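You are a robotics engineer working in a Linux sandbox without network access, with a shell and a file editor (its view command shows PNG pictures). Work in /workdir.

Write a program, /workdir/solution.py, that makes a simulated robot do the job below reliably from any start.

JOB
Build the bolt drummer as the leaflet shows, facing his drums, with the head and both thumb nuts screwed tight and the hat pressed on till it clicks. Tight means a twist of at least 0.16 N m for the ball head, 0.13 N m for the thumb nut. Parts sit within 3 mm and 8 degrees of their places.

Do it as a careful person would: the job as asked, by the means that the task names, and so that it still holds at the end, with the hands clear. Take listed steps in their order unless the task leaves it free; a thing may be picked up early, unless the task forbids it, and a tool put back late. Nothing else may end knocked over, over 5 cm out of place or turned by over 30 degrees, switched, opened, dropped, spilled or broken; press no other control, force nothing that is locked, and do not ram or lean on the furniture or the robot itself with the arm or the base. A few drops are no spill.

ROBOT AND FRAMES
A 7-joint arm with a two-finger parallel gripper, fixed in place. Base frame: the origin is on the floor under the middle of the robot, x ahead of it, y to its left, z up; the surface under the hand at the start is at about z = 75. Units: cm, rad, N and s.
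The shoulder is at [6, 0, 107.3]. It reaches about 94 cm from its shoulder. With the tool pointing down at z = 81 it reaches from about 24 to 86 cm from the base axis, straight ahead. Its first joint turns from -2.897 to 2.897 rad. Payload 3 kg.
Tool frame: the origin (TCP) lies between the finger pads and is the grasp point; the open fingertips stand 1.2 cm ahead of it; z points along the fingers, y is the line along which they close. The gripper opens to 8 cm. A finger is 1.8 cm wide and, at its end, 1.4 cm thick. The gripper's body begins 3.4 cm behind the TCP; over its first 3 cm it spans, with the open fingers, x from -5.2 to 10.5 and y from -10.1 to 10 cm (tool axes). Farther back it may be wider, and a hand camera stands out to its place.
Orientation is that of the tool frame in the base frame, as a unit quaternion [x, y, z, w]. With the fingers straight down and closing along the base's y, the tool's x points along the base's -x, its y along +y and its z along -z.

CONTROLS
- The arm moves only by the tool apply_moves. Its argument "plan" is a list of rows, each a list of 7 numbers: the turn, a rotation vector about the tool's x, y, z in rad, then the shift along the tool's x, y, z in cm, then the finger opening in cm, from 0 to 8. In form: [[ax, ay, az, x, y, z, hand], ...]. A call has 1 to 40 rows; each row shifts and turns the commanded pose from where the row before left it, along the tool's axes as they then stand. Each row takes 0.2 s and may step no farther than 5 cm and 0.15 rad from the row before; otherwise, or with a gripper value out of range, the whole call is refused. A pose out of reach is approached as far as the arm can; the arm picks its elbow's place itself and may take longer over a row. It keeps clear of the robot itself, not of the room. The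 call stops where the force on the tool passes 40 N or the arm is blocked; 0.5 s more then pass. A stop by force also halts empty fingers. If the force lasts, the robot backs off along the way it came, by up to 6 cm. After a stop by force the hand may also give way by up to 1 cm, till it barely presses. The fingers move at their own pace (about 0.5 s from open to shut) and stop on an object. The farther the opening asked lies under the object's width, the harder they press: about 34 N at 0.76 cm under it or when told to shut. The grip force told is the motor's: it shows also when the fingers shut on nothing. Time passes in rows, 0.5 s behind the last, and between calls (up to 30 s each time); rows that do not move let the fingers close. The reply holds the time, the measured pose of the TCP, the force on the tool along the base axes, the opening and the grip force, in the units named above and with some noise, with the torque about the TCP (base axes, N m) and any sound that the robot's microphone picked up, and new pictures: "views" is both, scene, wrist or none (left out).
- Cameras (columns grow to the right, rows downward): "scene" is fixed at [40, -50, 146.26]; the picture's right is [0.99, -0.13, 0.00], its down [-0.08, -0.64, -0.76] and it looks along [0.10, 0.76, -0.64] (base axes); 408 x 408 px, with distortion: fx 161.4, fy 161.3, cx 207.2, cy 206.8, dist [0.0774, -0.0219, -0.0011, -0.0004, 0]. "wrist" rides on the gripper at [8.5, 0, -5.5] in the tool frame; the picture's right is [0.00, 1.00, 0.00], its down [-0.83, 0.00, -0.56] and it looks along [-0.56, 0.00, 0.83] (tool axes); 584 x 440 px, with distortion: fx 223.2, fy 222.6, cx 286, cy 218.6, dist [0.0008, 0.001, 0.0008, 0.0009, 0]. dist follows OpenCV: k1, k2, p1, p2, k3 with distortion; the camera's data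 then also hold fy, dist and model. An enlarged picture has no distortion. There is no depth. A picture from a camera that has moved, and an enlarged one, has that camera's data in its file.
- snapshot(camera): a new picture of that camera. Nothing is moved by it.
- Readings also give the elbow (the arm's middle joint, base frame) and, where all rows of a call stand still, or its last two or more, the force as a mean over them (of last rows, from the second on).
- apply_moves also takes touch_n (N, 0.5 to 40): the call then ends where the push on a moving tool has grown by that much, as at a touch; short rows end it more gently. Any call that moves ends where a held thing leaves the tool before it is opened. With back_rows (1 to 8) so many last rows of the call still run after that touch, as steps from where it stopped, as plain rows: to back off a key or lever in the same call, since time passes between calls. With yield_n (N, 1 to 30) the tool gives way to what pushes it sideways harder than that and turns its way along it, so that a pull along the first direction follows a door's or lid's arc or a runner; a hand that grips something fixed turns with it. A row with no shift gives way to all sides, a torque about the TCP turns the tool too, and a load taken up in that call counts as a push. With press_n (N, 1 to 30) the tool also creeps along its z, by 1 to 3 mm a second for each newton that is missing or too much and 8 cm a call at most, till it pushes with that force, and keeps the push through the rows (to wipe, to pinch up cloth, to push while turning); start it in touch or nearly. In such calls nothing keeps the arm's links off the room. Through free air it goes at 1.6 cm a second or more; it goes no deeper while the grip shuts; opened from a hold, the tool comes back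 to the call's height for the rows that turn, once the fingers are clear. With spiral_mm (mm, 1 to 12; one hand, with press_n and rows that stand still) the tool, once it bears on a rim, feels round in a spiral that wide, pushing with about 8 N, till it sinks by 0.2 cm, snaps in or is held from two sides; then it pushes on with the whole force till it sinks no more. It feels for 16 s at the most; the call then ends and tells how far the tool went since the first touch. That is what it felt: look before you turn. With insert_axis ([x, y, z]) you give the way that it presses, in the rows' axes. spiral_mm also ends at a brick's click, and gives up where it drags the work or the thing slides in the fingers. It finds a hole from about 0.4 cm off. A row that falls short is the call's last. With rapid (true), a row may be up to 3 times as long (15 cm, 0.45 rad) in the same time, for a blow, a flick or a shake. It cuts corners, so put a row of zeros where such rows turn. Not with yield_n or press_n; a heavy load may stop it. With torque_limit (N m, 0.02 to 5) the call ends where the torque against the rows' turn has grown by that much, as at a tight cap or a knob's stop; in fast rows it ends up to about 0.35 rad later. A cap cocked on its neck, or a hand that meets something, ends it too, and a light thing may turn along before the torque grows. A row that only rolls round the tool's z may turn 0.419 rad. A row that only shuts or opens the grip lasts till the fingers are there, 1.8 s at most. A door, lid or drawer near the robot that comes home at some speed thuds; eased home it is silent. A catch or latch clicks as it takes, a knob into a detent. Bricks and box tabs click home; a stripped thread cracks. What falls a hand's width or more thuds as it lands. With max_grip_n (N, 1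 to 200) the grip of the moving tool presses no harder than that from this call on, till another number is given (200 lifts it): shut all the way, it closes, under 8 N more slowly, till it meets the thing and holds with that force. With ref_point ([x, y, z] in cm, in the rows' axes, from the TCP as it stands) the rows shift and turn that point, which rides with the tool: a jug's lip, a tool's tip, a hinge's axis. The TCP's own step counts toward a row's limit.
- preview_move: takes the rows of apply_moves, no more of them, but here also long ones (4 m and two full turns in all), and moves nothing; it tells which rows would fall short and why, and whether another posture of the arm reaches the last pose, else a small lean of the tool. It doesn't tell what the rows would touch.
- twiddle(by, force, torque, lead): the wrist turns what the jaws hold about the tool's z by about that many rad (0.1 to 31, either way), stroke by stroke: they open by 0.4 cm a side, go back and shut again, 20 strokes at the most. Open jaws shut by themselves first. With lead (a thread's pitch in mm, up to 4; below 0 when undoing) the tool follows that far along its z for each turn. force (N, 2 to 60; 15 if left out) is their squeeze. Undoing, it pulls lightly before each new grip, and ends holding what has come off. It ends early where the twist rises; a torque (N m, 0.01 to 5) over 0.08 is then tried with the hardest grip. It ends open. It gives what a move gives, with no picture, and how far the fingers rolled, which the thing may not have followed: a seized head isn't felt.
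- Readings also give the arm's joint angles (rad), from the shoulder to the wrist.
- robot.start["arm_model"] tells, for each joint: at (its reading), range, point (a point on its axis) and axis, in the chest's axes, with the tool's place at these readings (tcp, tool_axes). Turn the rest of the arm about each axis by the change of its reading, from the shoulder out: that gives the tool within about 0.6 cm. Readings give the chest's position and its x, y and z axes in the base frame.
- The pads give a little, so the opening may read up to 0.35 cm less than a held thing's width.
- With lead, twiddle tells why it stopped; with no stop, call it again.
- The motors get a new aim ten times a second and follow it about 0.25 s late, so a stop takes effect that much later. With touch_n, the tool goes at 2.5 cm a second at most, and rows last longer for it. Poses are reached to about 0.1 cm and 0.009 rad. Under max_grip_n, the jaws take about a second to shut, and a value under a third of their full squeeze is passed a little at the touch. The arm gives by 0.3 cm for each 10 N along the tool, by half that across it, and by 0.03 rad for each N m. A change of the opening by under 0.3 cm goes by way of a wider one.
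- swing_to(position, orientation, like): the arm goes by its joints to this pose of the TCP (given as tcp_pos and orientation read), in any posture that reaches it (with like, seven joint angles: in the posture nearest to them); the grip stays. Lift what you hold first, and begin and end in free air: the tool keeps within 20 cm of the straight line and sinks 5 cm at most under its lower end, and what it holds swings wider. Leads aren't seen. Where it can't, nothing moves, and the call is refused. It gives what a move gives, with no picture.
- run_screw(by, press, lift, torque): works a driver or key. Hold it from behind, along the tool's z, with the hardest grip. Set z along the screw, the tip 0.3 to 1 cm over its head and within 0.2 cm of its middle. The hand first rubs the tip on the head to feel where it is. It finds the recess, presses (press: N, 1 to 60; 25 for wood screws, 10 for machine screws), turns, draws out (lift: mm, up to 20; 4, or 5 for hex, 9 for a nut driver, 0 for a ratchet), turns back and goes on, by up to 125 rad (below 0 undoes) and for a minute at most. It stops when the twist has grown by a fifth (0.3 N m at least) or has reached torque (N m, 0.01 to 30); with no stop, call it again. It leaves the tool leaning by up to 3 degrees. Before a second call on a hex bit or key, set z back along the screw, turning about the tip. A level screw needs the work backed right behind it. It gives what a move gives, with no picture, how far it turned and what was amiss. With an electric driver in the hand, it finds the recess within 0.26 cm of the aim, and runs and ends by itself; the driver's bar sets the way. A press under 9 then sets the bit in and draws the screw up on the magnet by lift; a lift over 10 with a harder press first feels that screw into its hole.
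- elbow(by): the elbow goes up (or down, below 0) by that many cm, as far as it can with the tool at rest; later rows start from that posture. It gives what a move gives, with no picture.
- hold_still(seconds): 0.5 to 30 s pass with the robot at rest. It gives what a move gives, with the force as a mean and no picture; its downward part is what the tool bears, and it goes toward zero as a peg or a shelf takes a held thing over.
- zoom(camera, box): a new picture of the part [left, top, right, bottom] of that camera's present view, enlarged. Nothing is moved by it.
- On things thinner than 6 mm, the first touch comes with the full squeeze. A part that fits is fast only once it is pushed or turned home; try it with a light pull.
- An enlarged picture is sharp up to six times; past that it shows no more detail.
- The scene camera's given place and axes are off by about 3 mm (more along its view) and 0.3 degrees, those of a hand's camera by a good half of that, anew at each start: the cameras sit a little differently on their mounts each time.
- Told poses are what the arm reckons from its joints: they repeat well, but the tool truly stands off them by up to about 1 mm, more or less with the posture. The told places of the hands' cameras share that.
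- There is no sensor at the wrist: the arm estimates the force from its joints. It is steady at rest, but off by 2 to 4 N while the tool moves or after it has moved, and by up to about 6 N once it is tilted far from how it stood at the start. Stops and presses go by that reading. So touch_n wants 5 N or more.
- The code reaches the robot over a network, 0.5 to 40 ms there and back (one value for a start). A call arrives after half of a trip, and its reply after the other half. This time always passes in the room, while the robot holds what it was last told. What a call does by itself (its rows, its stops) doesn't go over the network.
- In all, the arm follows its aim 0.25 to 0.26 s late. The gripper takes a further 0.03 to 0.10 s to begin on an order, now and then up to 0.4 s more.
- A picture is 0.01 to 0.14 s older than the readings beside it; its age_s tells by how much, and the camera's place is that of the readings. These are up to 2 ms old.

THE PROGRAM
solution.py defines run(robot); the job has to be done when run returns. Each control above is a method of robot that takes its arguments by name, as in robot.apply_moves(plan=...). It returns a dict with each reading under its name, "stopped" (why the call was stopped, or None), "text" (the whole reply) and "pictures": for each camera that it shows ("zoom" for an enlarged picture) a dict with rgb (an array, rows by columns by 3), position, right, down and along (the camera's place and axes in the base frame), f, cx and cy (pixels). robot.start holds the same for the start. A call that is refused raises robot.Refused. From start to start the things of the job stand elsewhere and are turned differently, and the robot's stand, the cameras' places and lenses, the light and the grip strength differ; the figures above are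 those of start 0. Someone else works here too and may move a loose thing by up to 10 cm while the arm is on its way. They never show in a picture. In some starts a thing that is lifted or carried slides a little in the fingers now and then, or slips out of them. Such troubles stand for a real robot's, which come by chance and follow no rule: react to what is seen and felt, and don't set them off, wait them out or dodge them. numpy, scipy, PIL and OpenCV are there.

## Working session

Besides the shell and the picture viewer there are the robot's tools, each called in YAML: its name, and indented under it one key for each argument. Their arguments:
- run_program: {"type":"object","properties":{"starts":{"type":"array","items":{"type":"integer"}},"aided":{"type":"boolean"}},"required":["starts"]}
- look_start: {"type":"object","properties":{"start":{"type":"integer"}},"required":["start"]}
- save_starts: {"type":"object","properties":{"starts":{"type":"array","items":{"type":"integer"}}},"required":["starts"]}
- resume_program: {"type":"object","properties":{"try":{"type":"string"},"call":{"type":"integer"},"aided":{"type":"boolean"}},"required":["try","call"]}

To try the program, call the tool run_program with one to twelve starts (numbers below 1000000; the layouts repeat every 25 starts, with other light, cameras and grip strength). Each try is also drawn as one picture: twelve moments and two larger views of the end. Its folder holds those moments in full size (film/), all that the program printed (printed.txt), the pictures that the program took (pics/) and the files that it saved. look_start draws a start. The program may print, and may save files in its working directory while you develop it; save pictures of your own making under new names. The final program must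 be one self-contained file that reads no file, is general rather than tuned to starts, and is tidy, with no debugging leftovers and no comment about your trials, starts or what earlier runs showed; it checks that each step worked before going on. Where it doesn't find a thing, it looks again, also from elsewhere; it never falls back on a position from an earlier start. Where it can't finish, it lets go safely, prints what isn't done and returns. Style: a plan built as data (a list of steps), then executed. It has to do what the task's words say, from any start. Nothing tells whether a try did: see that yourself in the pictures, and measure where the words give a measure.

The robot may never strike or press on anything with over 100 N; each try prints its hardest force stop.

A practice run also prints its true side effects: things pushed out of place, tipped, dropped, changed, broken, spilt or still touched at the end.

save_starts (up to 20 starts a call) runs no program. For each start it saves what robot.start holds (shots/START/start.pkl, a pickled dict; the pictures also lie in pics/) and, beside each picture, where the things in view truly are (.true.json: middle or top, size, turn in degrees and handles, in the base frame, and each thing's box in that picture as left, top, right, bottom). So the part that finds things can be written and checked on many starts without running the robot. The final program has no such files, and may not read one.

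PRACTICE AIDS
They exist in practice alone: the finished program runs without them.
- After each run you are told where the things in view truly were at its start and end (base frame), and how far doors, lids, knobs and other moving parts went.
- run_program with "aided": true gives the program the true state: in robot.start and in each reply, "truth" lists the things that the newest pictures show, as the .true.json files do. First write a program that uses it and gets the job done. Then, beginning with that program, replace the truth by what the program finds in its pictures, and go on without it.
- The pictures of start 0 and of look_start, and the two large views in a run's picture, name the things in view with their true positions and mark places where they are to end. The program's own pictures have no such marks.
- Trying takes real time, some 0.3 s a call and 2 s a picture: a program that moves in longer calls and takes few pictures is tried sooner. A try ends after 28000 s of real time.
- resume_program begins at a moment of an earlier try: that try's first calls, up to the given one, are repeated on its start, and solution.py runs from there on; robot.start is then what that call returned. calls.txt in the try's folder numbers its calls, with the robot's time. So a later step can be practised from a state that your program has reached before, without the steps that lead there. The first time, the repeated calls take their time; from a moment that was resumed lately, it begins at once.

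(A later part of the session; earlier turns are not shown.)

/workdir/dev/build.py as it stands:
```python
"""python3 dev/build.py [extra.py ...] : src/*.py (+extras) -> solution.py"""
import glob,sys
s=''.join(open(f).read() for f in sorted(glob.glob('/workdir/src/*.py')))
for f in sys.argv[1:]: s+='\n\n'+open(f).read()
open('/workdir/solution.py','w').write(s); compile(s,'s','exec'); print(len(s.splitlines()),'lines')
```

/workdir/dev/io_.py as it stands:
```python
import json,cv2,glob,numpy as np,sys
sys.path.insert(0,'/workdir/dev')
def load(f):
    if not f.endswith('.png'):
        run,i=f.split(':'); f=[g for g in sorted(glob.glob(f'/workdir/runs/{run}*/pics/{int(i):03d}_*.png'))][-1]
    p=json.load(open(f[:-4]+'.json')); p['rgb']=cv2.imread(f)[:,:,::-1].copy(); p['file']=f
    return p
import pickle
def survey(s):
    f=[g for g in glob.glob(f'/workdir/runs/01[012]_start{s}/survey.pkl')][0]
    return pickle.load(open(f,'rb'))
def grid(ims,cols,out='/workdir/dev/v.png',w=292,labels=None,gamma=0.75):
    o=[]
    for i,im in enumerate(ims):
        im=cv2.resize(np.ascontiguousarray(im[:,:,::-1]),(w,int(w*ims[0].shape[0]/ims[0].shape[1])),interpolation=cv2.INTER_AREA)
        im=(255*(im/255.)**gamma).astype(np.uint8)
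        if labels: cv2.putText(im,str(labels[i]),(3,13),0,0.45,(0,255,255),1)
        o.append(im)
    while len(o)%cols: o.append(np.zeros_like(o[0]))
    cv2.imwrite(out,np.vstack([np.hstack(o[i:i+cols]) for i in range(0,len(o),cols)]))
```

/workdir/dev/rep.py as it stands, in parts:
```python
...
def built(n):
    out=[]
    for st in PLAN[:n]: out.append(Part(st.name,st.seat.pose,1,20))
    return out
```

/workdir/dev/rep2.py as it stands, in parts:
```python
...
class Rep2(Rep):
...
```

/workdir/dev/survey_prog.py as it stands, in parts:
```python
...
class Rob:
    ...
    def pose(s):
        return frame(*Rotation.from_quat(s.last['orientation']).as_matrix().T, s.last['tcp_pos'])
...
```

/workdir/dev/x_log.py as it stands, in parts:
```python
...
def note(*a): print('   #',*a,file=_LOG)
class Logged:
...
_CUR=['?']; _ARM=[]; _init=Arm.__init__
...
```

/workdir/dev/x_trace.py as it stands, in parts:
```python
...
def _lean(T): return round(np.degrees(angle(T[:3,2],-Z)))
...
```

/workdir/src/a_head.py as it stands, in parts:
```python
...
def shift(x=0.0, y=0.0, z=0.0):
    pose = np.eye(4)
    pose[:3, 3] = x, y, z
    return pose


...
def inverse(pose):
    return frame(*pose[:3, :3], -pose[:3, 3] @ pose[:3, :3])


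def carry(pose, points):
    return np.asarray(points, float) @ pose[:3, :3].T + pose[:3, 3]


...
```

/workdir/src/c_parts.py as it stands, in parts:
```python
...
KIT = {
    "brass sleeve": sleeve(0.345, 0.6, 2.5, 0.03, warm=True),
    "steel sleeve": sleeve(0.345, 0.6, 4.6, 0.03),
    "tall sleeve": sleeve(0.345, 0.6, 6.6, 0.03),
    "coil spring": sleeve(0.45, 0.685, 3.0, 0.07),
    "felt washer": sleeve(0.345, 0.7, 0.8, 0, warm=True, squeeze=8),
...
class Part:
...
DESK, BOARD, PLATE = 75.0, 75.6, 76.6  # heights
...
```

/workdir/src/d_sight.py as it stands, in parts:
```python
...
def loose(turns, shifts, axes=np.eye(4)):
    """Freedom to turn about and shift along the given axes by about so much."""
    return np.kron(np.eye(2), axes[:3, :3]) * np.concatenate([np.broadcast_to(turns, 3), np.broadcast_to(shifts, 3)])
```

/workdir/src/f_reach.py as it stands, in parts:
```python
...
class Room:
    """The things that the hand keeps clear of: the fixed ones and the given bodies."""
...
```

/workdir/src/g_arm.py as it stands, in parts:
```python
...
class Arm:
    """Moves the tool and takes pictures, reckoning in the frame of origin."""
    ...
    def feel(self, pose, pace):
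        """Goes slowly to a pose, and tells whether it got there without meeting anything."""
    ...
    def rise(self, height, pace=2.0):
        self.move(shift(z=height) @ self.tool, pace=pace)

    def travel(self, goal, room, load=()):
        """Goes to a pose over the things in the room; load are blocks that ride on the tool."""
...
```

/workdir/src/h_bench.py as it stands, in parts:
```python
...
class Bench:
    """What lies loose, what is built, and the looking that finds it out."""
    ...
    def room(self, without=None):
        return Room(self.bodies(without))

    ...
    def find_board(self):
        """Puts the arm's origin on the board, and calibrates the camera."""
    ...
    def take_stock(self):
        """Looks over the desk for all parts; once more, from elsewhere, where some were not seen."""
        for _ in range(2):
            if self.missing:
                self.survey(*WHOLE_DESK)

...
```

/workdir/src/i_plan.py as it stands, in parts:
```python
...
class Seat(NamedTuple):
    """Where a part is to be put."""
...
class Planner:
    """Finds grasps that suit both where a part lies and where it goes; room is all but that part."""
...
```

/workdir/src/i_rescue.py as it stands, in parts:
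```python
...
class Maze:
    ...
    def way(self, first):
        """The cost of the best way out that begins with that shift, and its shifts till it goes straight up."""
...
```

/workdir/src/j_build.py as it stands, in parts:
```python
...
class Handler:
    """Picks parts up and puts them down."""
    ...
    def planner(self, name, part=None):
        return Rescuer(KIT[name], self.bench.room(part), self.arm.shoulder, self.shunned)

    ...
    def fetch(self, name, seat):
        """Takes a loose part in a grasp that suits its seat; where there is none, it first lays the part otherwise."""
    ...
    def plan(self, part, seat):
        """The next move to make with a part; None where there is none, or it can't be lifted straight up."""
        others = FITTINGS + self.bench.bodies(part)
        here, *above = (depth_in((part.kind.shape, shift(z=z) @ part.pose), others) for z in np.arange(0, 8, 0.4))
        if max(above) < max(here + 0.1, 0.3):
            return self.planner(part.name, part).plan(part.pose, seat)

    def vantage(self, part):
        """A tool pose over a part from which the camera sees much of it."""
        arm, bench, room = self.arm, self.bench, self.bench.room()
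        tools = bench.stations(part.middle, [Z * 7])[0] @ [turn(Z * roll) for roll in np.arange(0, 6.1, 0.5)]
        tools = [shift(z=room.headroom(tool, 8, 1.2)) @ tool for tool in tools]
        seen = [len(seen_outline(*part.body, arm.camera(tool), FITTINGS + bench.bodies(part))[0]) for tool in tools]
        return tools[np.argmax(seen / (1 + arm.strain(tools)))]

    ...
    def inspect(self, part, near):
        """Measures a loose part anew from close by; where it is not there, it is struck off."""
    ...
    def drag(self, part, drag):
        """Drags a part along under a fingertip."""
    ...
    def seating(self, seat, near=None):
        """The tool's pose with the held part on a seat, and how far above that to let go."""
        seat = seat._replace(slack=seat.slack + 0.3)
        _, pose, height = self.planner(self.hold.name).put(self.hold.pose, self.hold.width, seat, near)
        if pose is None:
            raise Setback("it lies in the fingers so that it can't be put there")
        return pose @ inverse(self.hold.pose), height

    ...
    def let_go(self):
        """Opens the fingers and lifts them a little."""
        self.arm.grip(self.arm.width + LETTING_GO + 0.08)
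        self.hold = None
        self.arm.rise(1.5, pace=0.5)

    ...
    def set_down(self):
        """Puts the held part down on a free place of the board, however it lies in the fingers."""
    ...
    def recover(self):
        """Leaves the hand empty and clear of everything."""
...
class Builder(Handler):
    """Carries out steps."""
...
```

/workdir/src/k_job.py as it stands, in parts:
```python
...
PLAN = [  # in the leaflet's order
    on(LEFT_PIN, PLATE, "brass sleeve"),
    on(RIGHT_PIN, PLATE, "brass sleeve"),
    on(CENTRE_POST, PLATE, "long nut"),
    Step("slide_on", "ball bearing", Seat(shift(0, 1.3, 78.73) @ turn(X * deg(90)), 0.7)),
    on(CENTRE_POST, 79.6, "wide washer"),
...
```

```bash
cd /workdir && export OMP_NUM_THREADS=1 OPENBLAS_NUM_THREADS=1 && cat > dev/x_drag.py <<'EOF'
def _truth(s,label):
    a=s.arm; c=_CUR[0]; o=a.origin
    r2=a.robot.r.snapshot(camera='wrist'); _N[0]+=1
    x='|'.join(f"{t['name']} {carry(inverse(o),t['centre']).round(2)} t{t.get('tilt')}" for t in r2.get('truth') or [] if t['name'].endswith(c))
    note(label,x); print(label,x)
_dg=Handler.drag
def _drag(s,part,d):
    note('DRAG',part.pose[:3,3].round(2),'way',d.way.round(2),'open',d.opening,'lean',_lean(d.tool),d.back,d.out); print('DRAG',part.name,part.pose[:3,3].round(2),'way',d.way.round(2),'open',d.opening,'lean',_lean(d.tool))
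    _dg(s,part,d); print('   expect',part.pose[:3,3].round(2)); s.arm.rise(5); _truth(s,'DRAGGED')
Handler.drag=_drag
def run(robot):
    L=Logged(robot); arm=Arm(L); b=Builder(arm,Bench(arm,['wide washer','felt washer','small cymbal']))
    b.bench.find_board(); print('board',round(time.time()-_T0))
    b.bench.take_stock(); print('stock',round(time.time()-_T0))
    for k,spot in ((4,(2.3,9.3)),(14,(4.97,8.52)),(11,(-3.8,6.6))):
        step=PLAN[k]; _CUR[0]=step.name; b.shunned=[]; b.last_seen=None
        if time.time()-_T0>520: break
        try:
            b.fetch(step.name,step.seat)
            seat=Seat(shift(*spot,PLATE),3.0)
            tool,h=b.seating(seat); arm.travel(shift(z=h+3)@tool,b.bench.room(),b.hold.load); arm.feel(shift(z=h+.03)@tool,.3)
            part=Part(step.name,seat.pose.copy(),1.0,50.0); b.let_go(); b.bench.loose.append(part); arm.rise(4); _truth(b,'LAID')
            b.inspect(part,b.vantage(part))
            d=b.planner(part.name,part).drag(part.pose)
            if d: b.drag(part,d)
            else: print('no drag')
            print('t',round(time.time()-_T0))
            b.fetch(step.name,step.seat); print('fetched',round(time.time()-_T0)); b.set_down()
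        except (Setback,Failure) as e:
            print('ERR',step.name,e); b.recover()
EOF
grep -n "class Part" -A22 src/e_find.py | head -40; python3 dev/build.py dev/x_log.py dev/x_trace.py dev/x_drag.py
```

```text
2652 lines
```

```bash
cd /workdir && grep -n "class Part" -A26 src/*.py | head -50; cat src/e_find.py | sed -n 60,266p
```

```text
src/c_parts.py:158:class Part:
src/c_parts.py-159-    name: str
src/c_parts.py-160-    pose: np.ndarray
src/c_parts.py-161-    support: float = 0.0  # the share of its outline that was seen
src/c_parts.py-162-    proof: float = 0.0  # the length of that in cm, less what chance would give
src/c_parts.py-163-
src/c_parts.py-164-    @property
src/c_parts.py-165-    def worth(self):
src/c_parts.py-166-        return self.proof * self.support
src/c_parts.py-167-
src/c_parts.py-168-    @property
src/c_parts.py-169-    def certain(self):
src/c_parts.py-170-        return self.support > 0.4 and self.proof > 8
src/c_parts.py-171-
src/c_parts.py-172-    @property
src/c_parts.py-173-    def kind(self):
src/c_parts.py-174-        return KIT[self.name]
src/c_parts.py-175-
src/c_parts.py-176-    @property
src/c_parts.py-177-    def body(self):
src/c_parts.py-178-        return self.kind.shape, self.pose
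src/c_parts.py-179-
src/c_parts.py-180-    @property
src/c_parts.py-181-    def middle(self):
src/c_parts.py-182-        return carry(self.pose, Z * self.kind.height / 2)
src/c_parts.py-183-
src/c_parts.py-184-
    (shape, pose), deepest = body, -np.inf
    for other, place in others:
        if length(carry(pose, shape.centre) - carry(place, other.centre)) < shape.radius + other.radius:
            between = inverse(place) @ pose
            deepest = max(deepest, -other.distance(carry(between, shape.cloud)).min(),
                          -shape.distance(carry(inverse(between), other.cloud)).min())
    return deepest


def gap_to(point, bodies):
    return min((shape.distance(carry(inverse(pose), point)) for shape, pose in bodies), default=np.inf)


def busyness(view, desk_only=True):
    """How much strong edge lies about every fourth pixel; perhaps apart from the things at the back of the desk."""
    pixels = np.stack(np.meshgrid(*(np.arange(0, side, 4.0) for side in view.size)), -1)
    ground = view.on_level(pixels, DESK + 0.1)
    free = (np.min([block.distance(ground) for block in NEIGHBOURS], 0) > 0.5) & (ground[..., 1] > FRONT + 0.4)
    energy = length(view.gradients) ** 2
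    strong = cv2.blur(energy / (energy + 800), (4, 4))[::4, ::4] * (free | (not desk_only))
    return cv2.GaussianBlur(strong, (0, 0), 0.1 * view.scale(np.median(ground, (0, 1))))


def busy_spots(views, x, y):
    """The places over a patch of the ground where all views show something, the busiest first."""
    grid = np.stack(np.meshgrid(np.arange(x[0] - 1, x[1] + 1, 0.25), np.arange(y[0] - 1, y[1] + 1, 0.25), [0.0]), -1)
    grid = grid[:, :, 0] + ground_under(grid) * Z
    heights = np.array([0.6, 1.3, 2.0, 2.8, 3.6, 4.5])
    maps = [busyness(view) for view in views]
    votes = np.array([np.min([sample(busy, view.project(grid + Z * height) / 4) for view, busy in zip(views, maps)], 0)
                      * (1 - 0.06 * height) for height in heights])
    best = votes.max(0)
    peaks = (best == cv2.dilate(best, np.ones((5, 5)))) & (best > 0.06)
    peaks[:2], peaks[-2:], peaks[:, :2], peaks[:, -2:] = (False,) * 4
    return (grid + Z * heights[votes.argmax(0)][..., None])[peaks][np.argsort(-best[peaks])]


def settled(name, pose, views, covers, reach):
    """A part fitted from about this pose; upright where little speaks against that."""
    shape = KIT[name].shape
    match = fit(shape, pose, views, loose(0.15, 0.3), reach, covers)
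    axis = match.pose[:3, 2] * np.sign(match.pose[2, 2])
    if angle(axis, Z) < deg(16):
        upright = nudged(match.pose, carry(match.pose, shape.centre), np.append(np.cross(axis, Z), np.zeros(3)))
        plain = fit(shape, upright, views, loose((0.004, 0.004, 0.1), 0.1), 0.25, covers)
        if plain.proof > 0.8 * match.proof:
            match = plain
    return Part(name, right_way_up(KIT[name], match.pose, views), match.support, match.proof)


def right_way_up(kind, pose, views):
    """The pose, or the flipped one where the pale rim, or the colour and hole of the end that shows, ask for that."""
    if not kind.pale_top:
        return pose
    eye, view = max(((unit(carry(inverse(pose), view.eye)), view) for view in views), key=lambda seen: abs(seen[0][2]))
    if abs(eye[2]) < 0.3:
        arc = ring(np.zeros(3), Z, 1.35, 0.2)[0]
        foot, top = (warmth(carry(pose, arc[arc @ eye > 0.8] + Z * z), [view]) for z in (0.1, kind.height - 0.1))
        return pose if foot > top else pose @ kind.flip
    hole, end = (carry(pose, ring(Z * kind.height * (eye[2] > 0), Z, radius, 0.2)[0]) for radius in (0.2, 0.8))
    pale = warmth(end, [view]) < 0.17 and np.median(view.colours(hole)) > 0.65 * np.median(view.colours(end))
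    return pose if pale == (eye[2] > 0) else pose @ kind.flip


def seen_through(part, views, others):
    """Whether the views show the edges of things that the part would hide."""
    back, worths = inverse(part.pose), [np.zeros(10)]
    for body, view in product([body for body in others if gap_to(part.middle, [body]) < 0.6], views):
        points, tangents = seen_outline(*body, view)
        hidden = part.kind.shape.covers(carry(back, points), carry(back, view.eye))
        if hidden.any():
            worths.append(Trace(view, points[hidden], tangents[hidden], 3).match(np.zeros(hidden.sum()), 1.0)[1])
    return np.concatenate(worths).mean() > max(part.support, 0.3)


def believable(part, views, others):
    """Whether a fitted part has its colour, and rests on something without reaching into it."""
    cloud = carry(part.pose, part.kind.shape.cloud)
    height = (cloud[:, 2] - ground_under(cloud)).min()
    return (part.support > 0.22 and height > -0.35
            and (-np.inf if height < 0.4 else -0.3) <= depth_in(part.body, others) < 0.3
            and min(block.distance(cloud).min() for block in NEIGHBOURS) > -0.6
            and has_its_colour(part.kind, part.pose, views)
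            and (part.certain or not seen_through(part, views, others)))


def turned_to_fit(part, views, others):
    """A doubtful part fitted anew, from the best of some turns and shifts on the ground."""
    poses = [nudged(part.pose, part.middle, np.append(Z * yaw, np.zeros(3))) for yaw in np.arange(-0.3, 0.31, 0.1)]
    return settled(part.name, sweep(part.kind.shape, poses, views, (0.7 * X, 0.7 * Y), 0.1), views, others, 0.25)


def tilted_to_fit(part, views, others):
    """A doubtful part fitted anew, from the best of some turns and shifts every way."""
    shape, pose = part.kind.shape, part.pose
    for size in 0.25, 0.12:
        poses = [nudged(pose, carry(pose, shape.centre), np.append(size * np.array(way), np.zeros(3)))
                 for way in product((-1, 0, 1), repeat=3)]
        pose = sweep(shape, poses, views, 2.8 * size * np.eye(3), 0.6 * size, others)
    return settled(part.name, pose, views, others, 0.2)


def judged(guesses, views, others, count=7, may_lean=False):
    """The likeliest of some rough guesses (name, pose, worth), fitted; those that hold up, the best first."""
    likely = [(name, pose) for name, pose, worth in sorted(guesses, key=lambda guess: -guess[2])
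              if worth > 0.5 and has_its_colour(KIT[name], pose, views, least=-0.1)]
    parts = [settled(name, pose, views, others, 0.4) for name, pose in likely[:count]]
    if not any(part.certain for part in parts):
        doubtful = [part for part in parts if (may_lean or abs(part.pose[2, 2]) < 0.9) and part.proof > 1]
        parts += [(tilted_to_fit if may_lean else turned_to_fit)(part, views, others)
                  for part in sorted(doubtful, key=lambda part: -part.worth)[:2]]
    return sorted((part for part in parts if believable(part, views, others)), key=lambda part: -part.worth)


def guesses_about(spot, views, names, share=1 / 3):
    """Rough guesses at what lies on the ground about a spot: the best share of each kind's ways to rest."""
    foot, guesses = np.append(spot[:2], ground_under(spot)), []
    for name in names:
        kind, bests = KIT[name], []
        for rest in kind.rests if len(names) > 4 else [*kind.rests, *kind.falls]:
            rough = []
            for posture in kind.postures(rest):
                offsets = lattice(np.diag(np.maximum(carry(posture, kind.trunk).max(0) + 0.2, 1.0))[:2], 0.25)
                offsets[:, 2] = ground_under(foot + offsets) - foot[2]
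                rough.append((name, *rough_match(kind.shape, shift(*foot) @ posture, views, offsets)))
            bests.append(max(rough, key=lambda guess: guess[2]))
        guesses += sorted(bests, key=lambda guess: -guess[2])[:1 + int(len(bests) * share)]
    return guesses


def searched_about(spot, views, name, others):
    """The fits that hold up of a part in each of its ways to rest, after a fine search of the ground about a spot."""
    kind, foot = KIT[name], shift(*spot[:2], ground_under(spot))
    poses = [sweep(kind.shape, [foot @ posture for posture in kind.postures(rest)], views, (1.5 * X, 1.5 * Y), 0.1, others)
             for rest in (*kind.rests, *kind.falls)]
    return [part for part in (settled(name, pose, views, others, 0.25) for pose in poses) if believable(part, views, others)]


def guesses_on(rest, views, names):
    """Rough guesses at what stands upright on a peg's shoulder."""
    guesses = []
    for name in names:
        kind = KIT[name]
        foot = shift(*rest - Z * kind.mouth)
        turns = np.arange(0, 2 * np.pi / kind.sides, 0.17) if kind.sides else [0]
        rough = [(name, *rough_match(kind.shape, foot @ turn(Z * a), views, np.zeros((1, 3)))) for a in turns]
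        guesses.append(max(rough, key=lambda guess: guess[2]))
    return guesses


def rummaged(views, middle, name, known):
    """The fits that hold up of a part that leans or hangs anyhow about a place; of a nut with limbs, the nut is sought first."""
    kind, others = KIT[name], FITTINGS + known
    body = Shape(kind.shape.solids[0], bore=kind.shape.bore) if kind.sides == 1 else kind.shape
    flips = [HERE, kind.flip] if kind.sides == 1 else [HERE]
    rises = np.arange(0.014 if kind.flips or kind.sides == 1 else -0.986, 1, 0.028)
    axes = [(np.sqrt(1 - z * z) * np.cos(2.4 * i), np.sqrt(1 - z * z) * np.sin(2.4 * i), z) for i, z in enumerate(rises)]
    turns = [aligning(Z, np.array(axis)) @ turn(Z * spin) @ shift(*-body.centre)
             for axis in axes for spin in deg([0, 30][:1 + bool(kind.sides)])]
    plain = [view.without([(BASE, HERE), (RACK, HERE), *known]) for view in views]
    maps, offsets, rough = [busyness(view, False) for view in plain], lattice(1.5 * np.eye(3), 0.3), []
    for cell in np.append(middle[:2], DESK + 1.6) + 3.3 * np.array(list(product(range(-4, 5), range(-3, 4), range(3)))):
        places = cell + offsets
        votes = np.sort([sample(busy, view.project(places)[None] / 4)[0] for view, busy in zip(plain, maps)], 0)
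        free = (places[:, 2] > ground_under(places) + 0.2) & (NEIGHBOURS[0].distance(places) > 0.2)
        if (fair := free & (votes[len(views) // 3] > 0.05)).any():
            rough.append(max((rough_match(body, shift(*cell) @ turned, plain, offsets[fair]) for turned in turns),
                             key=lambda guess: guess[1]))
    guesses = []
    for pose, _ in sorted(rough, key=lambda guess: -guess[1])[:12]:
        pose = fit(body, pose, plain, loose(0.2, 0.2), 0.3, others).pose
        guesses += [(name, *rough_match(kind.shape, pose @ turn(Z * spin) @ flip, plain, lattice(0.2 * np.eye(3), 0.2)))
                    for flip in flips for spin in deg(np.arange(0, 360 if kind.sides == 1 else 1, 60))]
    return [part for part in judged(guesses, views, others, may_lean=True) if part.support > 0.3 and part.proof > 8]


def recognise(views, x, y, names, known):
    """What parts of some kinds the views may show on a patch of the ground, apart from the known bodies."""
    others, parts, sure = FITTINGS + known, [], []
    for px, py, _, shoulder, _ in PEGS:
        taken = any(length(carry(pose, shape.centre)[:2] - (px, py)) < 0.3 for shape, pose in known)
        if x[0] - 2 < px < x[1] + 2 and y[0] - 2 < py < y[1] + 2 and not taken:
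            found = judged(guesses_on(np.array([px, py, shoulder]), views, names), views, others)
            found = [part for part in found if length(part.pose[:2, 3] - (px, py)) < 0.25 and part.pose[2, 2] > 0.98]
            parts, sure = parts + found, sure + [part.body for part in found[:1] if part.certain]
    views = [view.without([(BASE, HERE), (RACK, HERE), *known, *sure]) for view in views]
    for spot in busy_spots(views, x, y):
        if gap_to(spot, known + sure) > 0.7 and gap_to(spot, FITTINGS + [(block, HERE) for block in NEIGHBOURS]) > 0.3:
            may_lean = len(names) <= 4 and by_the_plinth(spot)
            found = judged(guesses_about(spot, views, names), views, others + sure, may_lean=may_lean)
            parts, sure = parts + found, sure + [part.body for part in found[:1] if part.certain]
    return parts


def picked_out(candidates, names):
    """The best choice of some candidates that can be there together, one at most for each entry of names."""
    rivalries = []
    for part in sorted(candidates, key=lambda part: -part.worth):
        for rivals in rivalries:
            if length(part.middle - rivals[0].middle) < 1.0 or depth_in(part.body, [rivals[0].body]) > 0.25:
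                rivals.append(part)
                break
        else:
            rivalries.append([part])
    table = [[next((part for part in rivals if part.name == name), None) for name in names] for rivals in rivalries]
    worths = np.reshape([[max(part.worth, 0) if part else 0 for part in row] for row in table], (-1, len(names)))
    return [table[i][j] for i, j in zip(*linear_sum_assignment(worths, maximize=True)) if table[i][j]]
```

run_program:
  starts: [3]
  aided: true

```text
start 3: the program ran to its end; ended at 209 s after 133 calls; force stops 0; side effects: none; picture: runs/037_start3/film.png
truly, at the start (base frame, cm): long nut middle [78.5, 18.1, 77.1], turned 40.0 degrees; wide washer middle [82.5, -12.0, 76.9], turned -90.0 degrees; leg nut middle [87.7, 30.2, 76.1], turned 54.0 degrees; coil spring middle [85.6, -8.1, 77.1], turned 27.0 degrees; arm nut middle [56.6, -14.1, 76.4], turned -43.0 degrees; steel sleeve middle [69.0, -17.5, 77.9], turned -90.0 degrees; small cymbal middle [73.5, 32.0, 76.9], turned -90.0 degrees; felt washer middle [65.5, 10.5, 76.8], turned -90.0 degrees; small cymbal middle [82.5, -24.5, 76.9], turned -90.0 degrees; tall sleeve middle [75.0, 24.5, 78.9], turned -90.0 degrees; large cymbal middle [65.0, 30.0, 76.9], turned -90.0 degrees; brass sleeve middle [78.9, 27.4, 76.8], turned -133.0 degrees; brass sleeve middle [59.7, 4.1, 76.8], turned 61.0 degrees; copper drum middle [65.7, -2.6, 76.4], turned 105.0 degrees; six-sided drum middle [57.3, 9.0, 76.2], turned -129.0 degrees; ball bearing middle [58.7, -21.1, 77.6], turned 178.0 degrees
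truly, at the end (base frame, cm): long nut middle [78.5, 18.1, 77.1], turned 40.0 degrees; small cymbal middle [73.5, 32.0, 76.9], turned -90.0 degrees; felt washer middle [64.3, 21.1, 77.1], turned -92.0 degrees; tall sleeve middle [75.0, 24.5, 78.9], turned -90.0 degrees; large cymbal middle [65.0, 30.0, 76.9], turned -90.0 degrees; brass sleeve middle [78.9, 27.4, 76.8], turned -133.0 degrees; brass sleeve middle [59.7, 4.1, 76.8], turned 61.0 degrees; six-sided drum middle [57.3, 9.0, 76.2], turned -129.0 degrees; ball bearing middle [58.7, -21.1, 77.6], turned 178.0 degrees; steel hat middle [64.5, 21.0, 76.2], turned -111.0 degrees; red wire middle [96.3, 41.2, 76.2]; left shift key middle [98.5, 35.8, 77.6], slid to -0.0 (shut 0.0, open 0.4); jack plug middle [86.0, 54.2, 75.5], turned -91.0 degrees; small speaker middle [98.3, 41.2, 75.8], turned -104.0 degrees; blue project board middle [72.5, 3.0, 77.3], turned -90.0 degrees; steel plinth middle [77.5, 3.0, 81.1], turned -90.0 degrees
truly, parts that move: space key slides from 0 (shut) to 4 (open) mm: -0 at the start, -0 to -0 on the way, -0 at the end; left shift key slides from 0 (shut) to 4 (open) mm: -0 at the start, -0 to -0 on the way, -0 at the end
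board 34
stock 103
ERR wide washer it lies in the fingers so that it can't be put there
LAID felt washer [ 4.98  8.58 76.96] t0
DRAG felt washer [ 4.99  8.47 76.67] way [2.12 2.12 0.  ] open 0.2 lean 0
   expect [ 6.89 10.61 76.67]
DRAGGED felt washer [ 6.08  9.68 76.96] t0
t 303
fetched 338
ERR small cymbal the fingers met something on their way down
```

```bash
cd /workdir; grep -n "" runs/037_start3/log.txt | sed -n '/LAID/,$p' | cut -c1-230 | head -120
```

```text
97:   # LAID felt washer [ 4.98  8.58 76.96] t0
98:   # inspect felt washer [ 4.97  8.52 76.6 ] z[0. 0. 1.] yaw 0.0
99:81 apply 11 t 126.0 [-1.42  7.1  88.97] w 2.1 q [ 0.1  0.8  0.   1.4 -0.   1.  -1.7] f [ 1. -0. -0.] tz -0.08 
100:82 apply 2 t 126.9 [-1.39  7.16 87.99] w 2.1 q [ 0.1  0.8  0.   1.4  0.   1.  -1.7] f [ 0.  1. -0.] tz 0.06 
101:83 zoom [felt washer [ 4.98  8.58 76.96] tilt 0 turn -117]
102:84 apply 5 t 128.5 [ 4.98  8.51 88.98] w 2.1 q [-0.   0.8  0.   1.3 -0.   1.  -1.8] f [0. 2. 0.] tz -0.07 
103:85 apply 3 t 129.7 [ 4.97  8.53 84.06] w 2.1 q [-0.   0.9  0.   1.3 -0.   1.  -1.8] f [-0.  1. -1.] tz 0.14 
104:86 zoom [felt washer [ 4.98  8.58 76.96] tilt 0 turn -117]
105:   # inspect sup 0.85 proof 7.4 d [-0.  0. -0.] rot [ 0. -0.  0.] at [ 4.99  8.47 76.66] z[ 0. -0.  1.] yaw -0.0
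106:   # seen [ 4.99  8.47 76.67] z[ 0. -0.  1.] yaw -0.0 sup 0.82 proof 13.0
107:   # DRAG [ 4.99  8.47 76.67] way [2.12 2.12 0.  ] open 0.2 lean 0 0 2
108:87 apply 12 t 137.5 [ 4.81  8.47 83.56] w 0.2 q [ 0.1  0.9 -0.1  1.3  0.1  1.  -1. ] f [ 0.  1. -1.] tz -0.06 
109:88 apply 2 t 138.5 [ 4.77  8.47 81.26] w 0.2 q [ 0.1  1.  -0.1  1.3  0.1  0.9 -1. ] f [ 0. -0. -0.] tz 0.02 
110:89 apply 2 t 139.4 [ 4.89  8.49 81.33] w 0.2 q [ 0.1  1.  -0.1  1.3  0.1  0.9 -1. ] f [-1.  1. -1.] tz -0.21 
111:90 apply 2 t 140.4 [ 4.81  8.46 81.21] w 0.2 q [ 0.1  1.  -0.1  1.3  0.1  0.9 -1. ] f [-0.  0. -0.] tz 0.0 
112:91 apply 2 t 141.3 [ 4.81  8.47 81.36] w 0.2 q [ 0.1  1.  -0.1  1.3  0.1  0.9 -1. ] f [-0.  0. -1.] tz 0.09 
113:92 apply 2 t 142.3 [ 4.83  8.48 81.29] w 0.2 q [ 0.1  1.  -0.1  1.3  0.1  0.9 -1. ] f [-1. -0. -0.] tz -0.04 
114:93 apply 9 touch_n=7 t 144.6 [ 4.82  8.47 78.85] w 0.2 q [ 0.1  1.  -0.2  1.2  0.2  0.9 -1. ] f [ 1.  0. -0.] tz -0.05 
115:94 apply 1 touch_n=7 t 145.4 [ 4.81  8.47 78.83] w 0.2 q [ 0.1  1.  -0.2  1.2  0.2  0.9 -1. ] f [ 1.  0. -1.] tz 0.03 
116:95 apply 7 touch_n=7 t 147.3 [ 4.83  8.48 78.52] w 0.2 q [ 0.1  1.  -0.2  1.2  0.2  0.9 -1. ] f [-1.  1.  4.] tz 0.06 
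117:96 apply 2 t 148.3 [ 4.85  8.48 78.48] w 0.2 q [ 0.1  1.  -0.2  1.2  0.2  0.9 -1. ] f [-2.  1.  7.] tz 0.02 
118:97 apply 9 touch_n=18 t 150.6 [ 6.75 10.62 78.49] w 0.26 q [ 0.   1.1 -0.1  1.1  0.2  1.  -1. ] f [-4.  5. 10.] tz -0.08 
119:98 apply 12 t 153.6 [ 6.99 10.55 81.43] w 0.2 q [ 0.   1.1 -0.2  1.1  0.2  1.  -1. ] f [-1.  0. -2.] tz 0.02 
120:99 apply 4 t 154.9 [ 7.   10.52 86.39] w 0.2 q [ 0.   1.  -0.2  1.1  0.1  1.1 -1. ] f [-0.  0. -0.] tz 0.0 
121:   # DRAGGED felt washer [ 6.08  9.68 76.96] t0
122:   # inspect felt washer [ 6.89 10.61 76.67] z[ 0. -0.  1.] yaw -0.0
123:101 apply 18 t 159.6 [ 4.56  4.55 89.04] w 8.0 q [-0.2  0.7  0.2  1.5 -0.1  0.9 -2.7] f [1. 0. 0.] tz 0.1 
124:102 apply 2 t 160.6 [ 4.54  4.55 88.8 ] w 8.0 q [-0.2  0.7  0.2  1.5 -0.1  0.9 -2.7] f [ 1. -0.  0.] tz 0.12 
125:103 zoom [felt washer [ 6.08  9.68 76.96] tilt 0 turn -118]
126:104 apply 5 t 162.2 [ 6.89 10.65 88.98] w 8.0 q [-0.2  0.9  0.2  1.1 -0.1  1.1 -2.8] f [-0.  0. -1.] tz -0.13 
127:105 apply 3 t 163.3 [ 6.96 10.59 84.13] w 8.0 q [-0.2  1.   0.2  1.1 -0.2  1.  -2.8] f [-0.  1. -1.] tz -0.02 
128:106 zoom [felt washer [ 6.08  9.68 76.96] tilt 0 turn -118]
129:   # inspect sup 0.76 proof 6.3 d [-0.01 -0.   -0.  ] rot [ 0. -0.  0.] at [ 6.02  9.61 76.6 ] z[ 0. -0.  1.] yaw -0.0
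130:   # seen [ 6.03  9.61 76.6 ] z[ 0. -0.  1.] yaw -0.0 sup 0.75 proof 11.9
131:   # plan felt washer cost 0.5 w 1.4 lean 0 direct t 0.7
132:   # inspect felt washer [ 6.03  9.61 76.6 ] z[ 0. -0.  1.] yaw -0.0
133:107 apply 21 t 169.2 [ 1.77  5.37 86.89] w 3.92 q [ 0.2  0.8 -0.2  1.5  0.2  0.9 -0.9] f [-0.  1.  1.] tz -0.06 
134:108 zoom [felt washer [ 6.08  9.68 76.96] tilt 0 turn -118]
135:109 apply 5 t 171.6 [ 8.72  6.74 89.87] w 3.92 q [ 0.1  0.8 -0.2  1.4  0.2  1.  -0.9] f [ 0. -0. -1.] tz 0.0 
136:110 zoom [felt washer [ 6.08  9.68 76.96] tilt 0 turn -118]
137:111 apply 4 t 173.7 [ 6.12  9.65 88.95] w 3.92 q [ 0.1  0.9 -0.2  1.2  0.2  1.1 -0.9] f [-0.  1. -1.] tz 0.07 
138:112 apply 4 t 175.1 [ 6.07  9.56 82.93] w 3.92 q [ 0.1  1.  -0.2  1.2  0.2  1.  -0.9] f [-0.  0. -1.] tz 0.12 
139:113 zoom [felt washer [ 6.08  9.68 76.96] tilt 0 turn -118]
140:   # inspect sup 0.70 proof 7.5 d [-0.01  0.01 -0.  ] rot [-0. -0.  0.] at [ 6.01  9.6  76.68] z[-0.  0.  1.] yaw -0.0
141:   # seen [ 6.01  9.59 76.68] z[-0.  0.  1.] yaw -0.0 sup 0.71 proof 13.6
142:114 apply 5 t 177.8 [ 6.01  9.6  80.5 ] w 3.04 q [ 0.1  1.  -0.2  1.2  0.2  1.  -0.9] f [-0.  1.  0.] tz -0.02 
143:115 apply 9 touch_n=7 t 180.7 [ 5.98  9.59 77.95] w 3.04 q [ 0.1  1.1 -0.2  1.2  0.2  0.9 -0.9] f [-1.  2.  0.] tz 0.06 
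144:116 apply 2 max_grip_n=8 t 183.2 [ 5.99  9.63 78.05] w 1.2 q [ 0.1  1.1 -0.2  1.2  0.2  0.9 -0.9] f [-0.  1.  2.] tz 0.05 
145:   # picked w 1.2 force 6.8
146:117 apply 4 t 184.6 [ 5.99  9.58 79.41] w 1.2 q [ 0.1  1.  -0.2  1.2  0.2  0.9 -0.9] f [-1.  1. -1.] tz -0.12 
147:118 apply 30 t 191.2 [-18.08  -7.99  78.73] w 1.2 q [ 0.1  0.7  0.2  1.9 -0.2  0.6 -2.3] f [ 1.  0. -1.] tz 0.01 
148:119 apply 2 t 192.1 [-17.95  -8.02  78.53] w 1.2 q [ 0.1  0.7  0.2  1.9 -0.2  0.6 -2.3] f [ 0.  1. -1.] tz -0.03 
149:120 apply 6 touch_n=7 t 193.4 [-18.06  -8.03  78.17] w 1.2 q [ 0.1  0.7  0.2  1.9 -0.2  0.6 -2.3] f [-1.  0.  2.] tz 0.08 stopped in row 4: the force on the tool changed by as much as was asked; the commanded pos
150:121 apply 5 touch_n=7 t 194.6 [-18.05  -8.06  78.15] w 1.2 q [ 0.1  0.7  0.2  1.9 -0.2  0.6 -2.3] f [1. 1. 0.] tz 0.04 stopped in row 3: the force on the tool changed by as much as was asked; the commanded pos
151:122 apply 2 t 195.7 [-18.05  -8.06  78.16] w 2.08 q [ 0.1  0.7  0.2  1.9 -0.2  0.6 -2.3] f [0. 1. 0.] tz 0.01 
152:123 apply 4 t 197.1 [-17.99  -8.06  79.7 ] w 2.08 q [ 0.1  0.6  0.2  1.9 -0.2  0.6 -2.3] f [ 0.  1. -2.] tz 0.03 
153:   # plan small cymbal cost 0.1 w 3.4 lean 0 direct t 0.1
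154:   # inspect small cymbal [-29.     0.96  76.7 ] z[0. 0. 1.] yaw -0.0
155:124 apply 7 t 199.1 [-28.99  -5.53  86.29] w 5.88 q [ 0.2  0.7  0.3  1.6 -0.3  0.9 -2.5] f [-1.  0. -1.] tz -0.03 
156:125 zoom [small cymbal [-29.01   1.05  76.86] tilt 0 turn 0]
157:126 apply 4 t 200.5 [-28.93   0.93  84.58] w 5.88 q [ 0.2  0.9  0.3  1.3 -0.3  1.  -2.6] f [-1.  1. -0.] tz -0.03 
158:127 apply 2 t 201.5 [-28.97   1.03  82.3 ] w 5.88 q [ 0.2  1.   0.3  1.3 -0.3  0.9 -2.5] f [ 0.  1. -0.] tz 0.0 
159:128 zoom [small cymbal [-29.01   1.05  76.86] tilt 0 turn 0]
160:   # inspect sup 0.60 proof 9.6 d [-0.01 -0.01 -0.  ] rot [-0.  0.  0.] at [-29.     0.99  76.73] z[ 0. -0.  1.] yaw -0.0
161:   # seen [-28.99   0.99  76.74] z[ 0. -0.  1.] yaw -0.0 sup 0.66 proof 21.6
162:129 apply 5 t 203.5 [-29.03   0.98  79.78] w 4.98 q [ 0.2  1.   0.3  1.3 -0.3  0.9 -2.5] f [-0.  2. -0.] tz 0.2 
163:130 apply 9 touch_n=7 t 205.4 [-28.99   1.02  78.66] w 4.98 q [ 0.2  1.   0.3  1.3 -0.3  0.9 -2.5] f [ 1.  1. -0.] tz -0.07 stopped in row 7: the force on the tool changed by as much as was asked; the commanded pos
164:131 apply 5 touch_n=7 t 206.6 [-29.01   1.    78.68] w 4.98 q [ 0.2  1.   0.3  1.3 -0.3  0.9 -2.5] f [-0. -0.  1.] tz 0.01 stopped in row 3: the force on the tool changed by as much as was asked; the commanded pos
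165:132 apply 1 touch_n=7 t 207.3 [-29.01   0.96  78.82] w 4.98 q [ 0.2  1.   0.3  1.3 -0.3  0.9 -2.5] f [-0. -0. -1.] tz 0.03 
166:   # RECOVER Setback('the fingers met something on their way down')
167:133 apply 3 t 208.5 [-28.94   0.99  81.86] w 4.98 q [ 0.2  1.   0.3  1.3 -0.3  0.9 -2.6] f [-0.  1. -1.] tz -0.18 
```

```bash
cd /workdir && for d in runs/035_*; do echo "== $d"; cat $d/printed.txt | cut -c1-160 | head -12; done; cat dev/rep2.py dev/t12.py; grep -n "def built" -A8 dev/*.py | head -20
```

```text
== runs/035_start50
copper drum: stopped in row 10: the held thing left the tool; the commanded pose is now the measured one
copper drum: stopped in row 15: the held thing left the tool; the commanded pose is now the measured one
copper drum: there is no way to take it
copper drum: there is no way to take it
copper drum: there is no way to take it
copper drum: there is no way to take it
copper drum: there is no way to take it
Stopped: the copper drum could not be put on. Not done: copper drum, leg nut, tall sleeve, steel sleeve, coil spring, small cymbal, arm nut, large cymbal, felt 
== runs/035_start51
The drummer is built.
== runs/035_start52
arm nut: the fingers did not close on it
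arm nut: it is not where it was seen
felt washer: it does not go onto its post
The drummer is built.
== runs/035_start53
copper drum: the fingers did not close on it
copper drum: it is not where it was seen
The drummer is built.
== runs/035_start54
thumb nut: stopped in row 4: the held thing left the tool; the commanded pose is now the measured one
thumb nut: it is not where it was seen
thumb nut: the fingers did not close on it
thumb nut: the fingers did not close on it
thumb nut: the fingers did not close on it
thumb nut: the fingers did not close on it
thumb nut: it is not where it was seen
Stopped: the thumb nut could not be put on. Not done: thumb nut.
== runs/035_start55
long nut: stopped in row 12: the held thing left the tool; the commanded pose is now the measured one
long nut: it is not where it was seen
long nut: it lies in the fingers so that it can't be put there
thumb nut: it is not yet tight
The drummer is built.
== runs/035_start56
The drummer is built.
== runs/035_start57
The drummer is built.
== runs/035_start58
long nut: stopped in row 1: the held thing left the tool; the commanded pose is now the measured one
arm nut: stopped in row 7: the held thing left the tool; the commanded pose is now the measured one
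The drummer is built.
== runs/035_start59
leg nut: stopped in row 13: the held thing left the tool; the commanded pose is now the measured one
leg nut: stopped in row 16: the held thing left the tool; the commanded pose is now the measured one
leg nut: there is no way to take it
leg nut: there is no way to take it
leg nut: there is no way to take it
leg nut: there is no way to take it
leg nut: there is no way to take it
Stopped: the leg nut could not be put on. Not done: leg nut, tall sleeve, steel sleeve, coil spring, small cymbal, arm nut, large cymbal, felt washer, ball head
== runs/035_start60
arm nut: stopped in row 11: the held thing left the tool; the commanded pose is now the measured one
arm nut: there is no way to take it
arm nut: there is no way to take it
arm nut: there is no way to take it
arm nut: there is no way to take it
arm nut: there is no way to take it
arm nut: there is no way to take it
Stopped: the arm nut could not be put on. Not done: arm nut, large cymbal, felt washer, ball head, small cymbal, hat, thumb nut, thumb nut.
== runs/035_start61
The drummer is built.
from rep import *
import time,re
class Rep2(Rep):
    def __init__(s,start,step,run='036'):
        s.dir=f'/workdir/runs/{run}_start{start}'; s.d=s.dir+'/pics'; s.st=pickle.load(open(f'{s.dir}/state{step:02d}.pkl','rb'))
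        s.ids=sorted(int(os.path.basename(f).split('_')[0]) for f in glob.glob(s.d+'/*_zoom.png'))
        s.origin,s.corr=s.st['origin'],s.st['corr']; lens=load(s.d+'/000_wrist.png'); t=told_pose(lens)
        s.mount=frame(*(np.diag([-1.,1,-1]).T@t[:3,:3]).T,np.array([8.5,0,-5.5])); s.name=PLAN[step].name
        s.built=[Part(n,p,1,20) for n,p in s.st['built']]; s.loose=[Part(*x) for x in s.st['loose']]
        s.known=[p.body for p in s.built+[p for p in s.loose if p.name!=s.name]]
    def pairs(s,after,n,spot):
        ids=[i for i in s.ids if i>after][:n]; out=[]
        for a,b in zip(ids[::2],ids[1::2]):
            vs=[s.view(a),s.view(b)]
            if all(v.shows(np.array(spot),25) for v in vs): out.append(((a,b),vs))
        return out
CASES=[(2,7,346,[-6.6,8.6,78.8]),(7,12,447,[-.6,15.8,78.4]),(12,12,489,[-1.2,7.9,80]),(1,7,320,[.1,5.3,78.5])]
from rep2 import *
ims=[]
for (s,k,n,spot),ids in zip(CASES,((363,365,388,390),(459,461,463,465),(501,503,505,507),(324,326,333,335))):
    R=Rep2(s,k); vs=[R.view(i) for i in ids]; t=time.time()
    f=rummaged(vs,np.array([0,6.,77]),R.name,R.known); print(s,spot,[(p.middle.round(1),round(p.support,2),round(p.proof,1)) for p in f[:3]],round(time.time()-t),flush=True)
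    ims+=[overlay(v,[p.body for p in f[:1]],up=1) for v in vs]
grid(ims,4,w=440)
dev/rep.py:30:def built(n):
dev/rep.py-31-    out=[]
dev/rep.py-32-    for st in PLAN[:n]: out.append(Part(st.name,st.seat.pose,1,20))
dev/rep.py-33-    return out
```

```bash
cd /workdir/dev && export OMP_NUM_THREADS=1 OPENBLAS_NUM_THREADS=1 && cat lib.py | head -30; cat > t14.py <<'EOF'
from rep2 import *
for s in (0,3,6,7):
    R=Rep2(s,3); b=[p for p in R.loose if p.name=='ball bearing'][0]
    for k in (8,13,20):
        t=time.time(); known=[p.body for p in built(k) if p.name!='ball bearing']
        m=Planner(KIT['ball bearing'],Room(known),R.st['shoulder']).plan(b.pose,PLAN[3].seat)
        print(s,k,m and (round(m.cost,1),m.seat is PLAN[3].seat),round(time.time()-t,1),flush=True)
EOF
timeout 100 python3 t14.py
```

```text
import glob,sys
sys.path.insert(0,'/workdir/dev')
for _f in sorted(glob.glob('/workdir/src/*.py')): exec(compile(open(_f).read(),_f,'exec'))
from io_ import *
np.set_printoptions(precision=3,suppress=True,linewidth=150)
def overlay(view,items,crop=None,covers=(),up=2,spacing=4):
    im=view.rgb.copy(); im=cv2.resize(im,None,fx=up,fy=up,interpolation=cv2.INTER_CUBIC); allp=[]
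    for k,(sh,po) in enumerate(items):
        p,t=seen_outline(sh,po,view,covers,spacing); uv=(view.project(p)+0.5)*up-0.5; allp.append(uv)
        for u in uv: cv2.circle(im,(int(u[0]*16),int(u[1]*16)),14,[(0,255,0),(255,0,255),(255,255,0)][k%3],-1,cv2.LINE_AA,4)
    if crop:
        uv=np.vstack(allp)
        if len(uv):
            c=(uv.min(0)+uv.max(0))/2; h=max(((uv.max(0)-uv.min(0))/2*crop).max(),40*up)
            im=cv2.getRectSubPix(im,(int(2*h),int(2*h)),(float(c[0]),float(c[1])))
        else: im=im[:400,:400]
    return im
def support(shape,pose,views,sigma=1.0,covers=()):
    w=[]
    for v in views:
        p,t=seen_outline(shape,pose,v,covers)
        if len(p): w.append(Trace(v,p,t,3*sigma).match(np.zeros(len(p)),sigma)[1])
    return np.concatenate(w).mean()
def model():
    return pickle.load(open('/workdir/runs/013_start1/model.pkl','rb'))
def raw_outline(shape,eye,step):
    return joined([s.outline(eye,step) for s in shape.solids+((shape.bore,) if shape.bore else ())])
def pose6(x): return shift(*x[3:6])@turn(x[:3])
def dimfit(make,p0,sd,pics,sig=(8,5,3,2,1.4,1,1,1),quiet=False):
    """make(p)->(items[(shape,pose,[pic idx])], corr or list of corr); p0, sd dicts"""
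0 8 (np.float64(5.1), False) 3.2
0 13 (np.float64(5.4), False) 3.7
0 20 (np.float64(5.4), False) 3.8
3 8 (np.float64(0.5), True) 0.2
3 13 (np.float64(0.5), True) 0.3
3 20 (np.float64(0.5), True) 0.3
6 8 (np.float64(0.5), True) 0.2
6 13 (np.float64(0.6), True) 0.3
6 20 (np.float64(1.0), True) 0.6
7 8 (np.float64(0.6), True) 0.2
7 13 (np.float64(0.8), True) 0.4
7 20 (np.float64(0.8), True) 0.4
```

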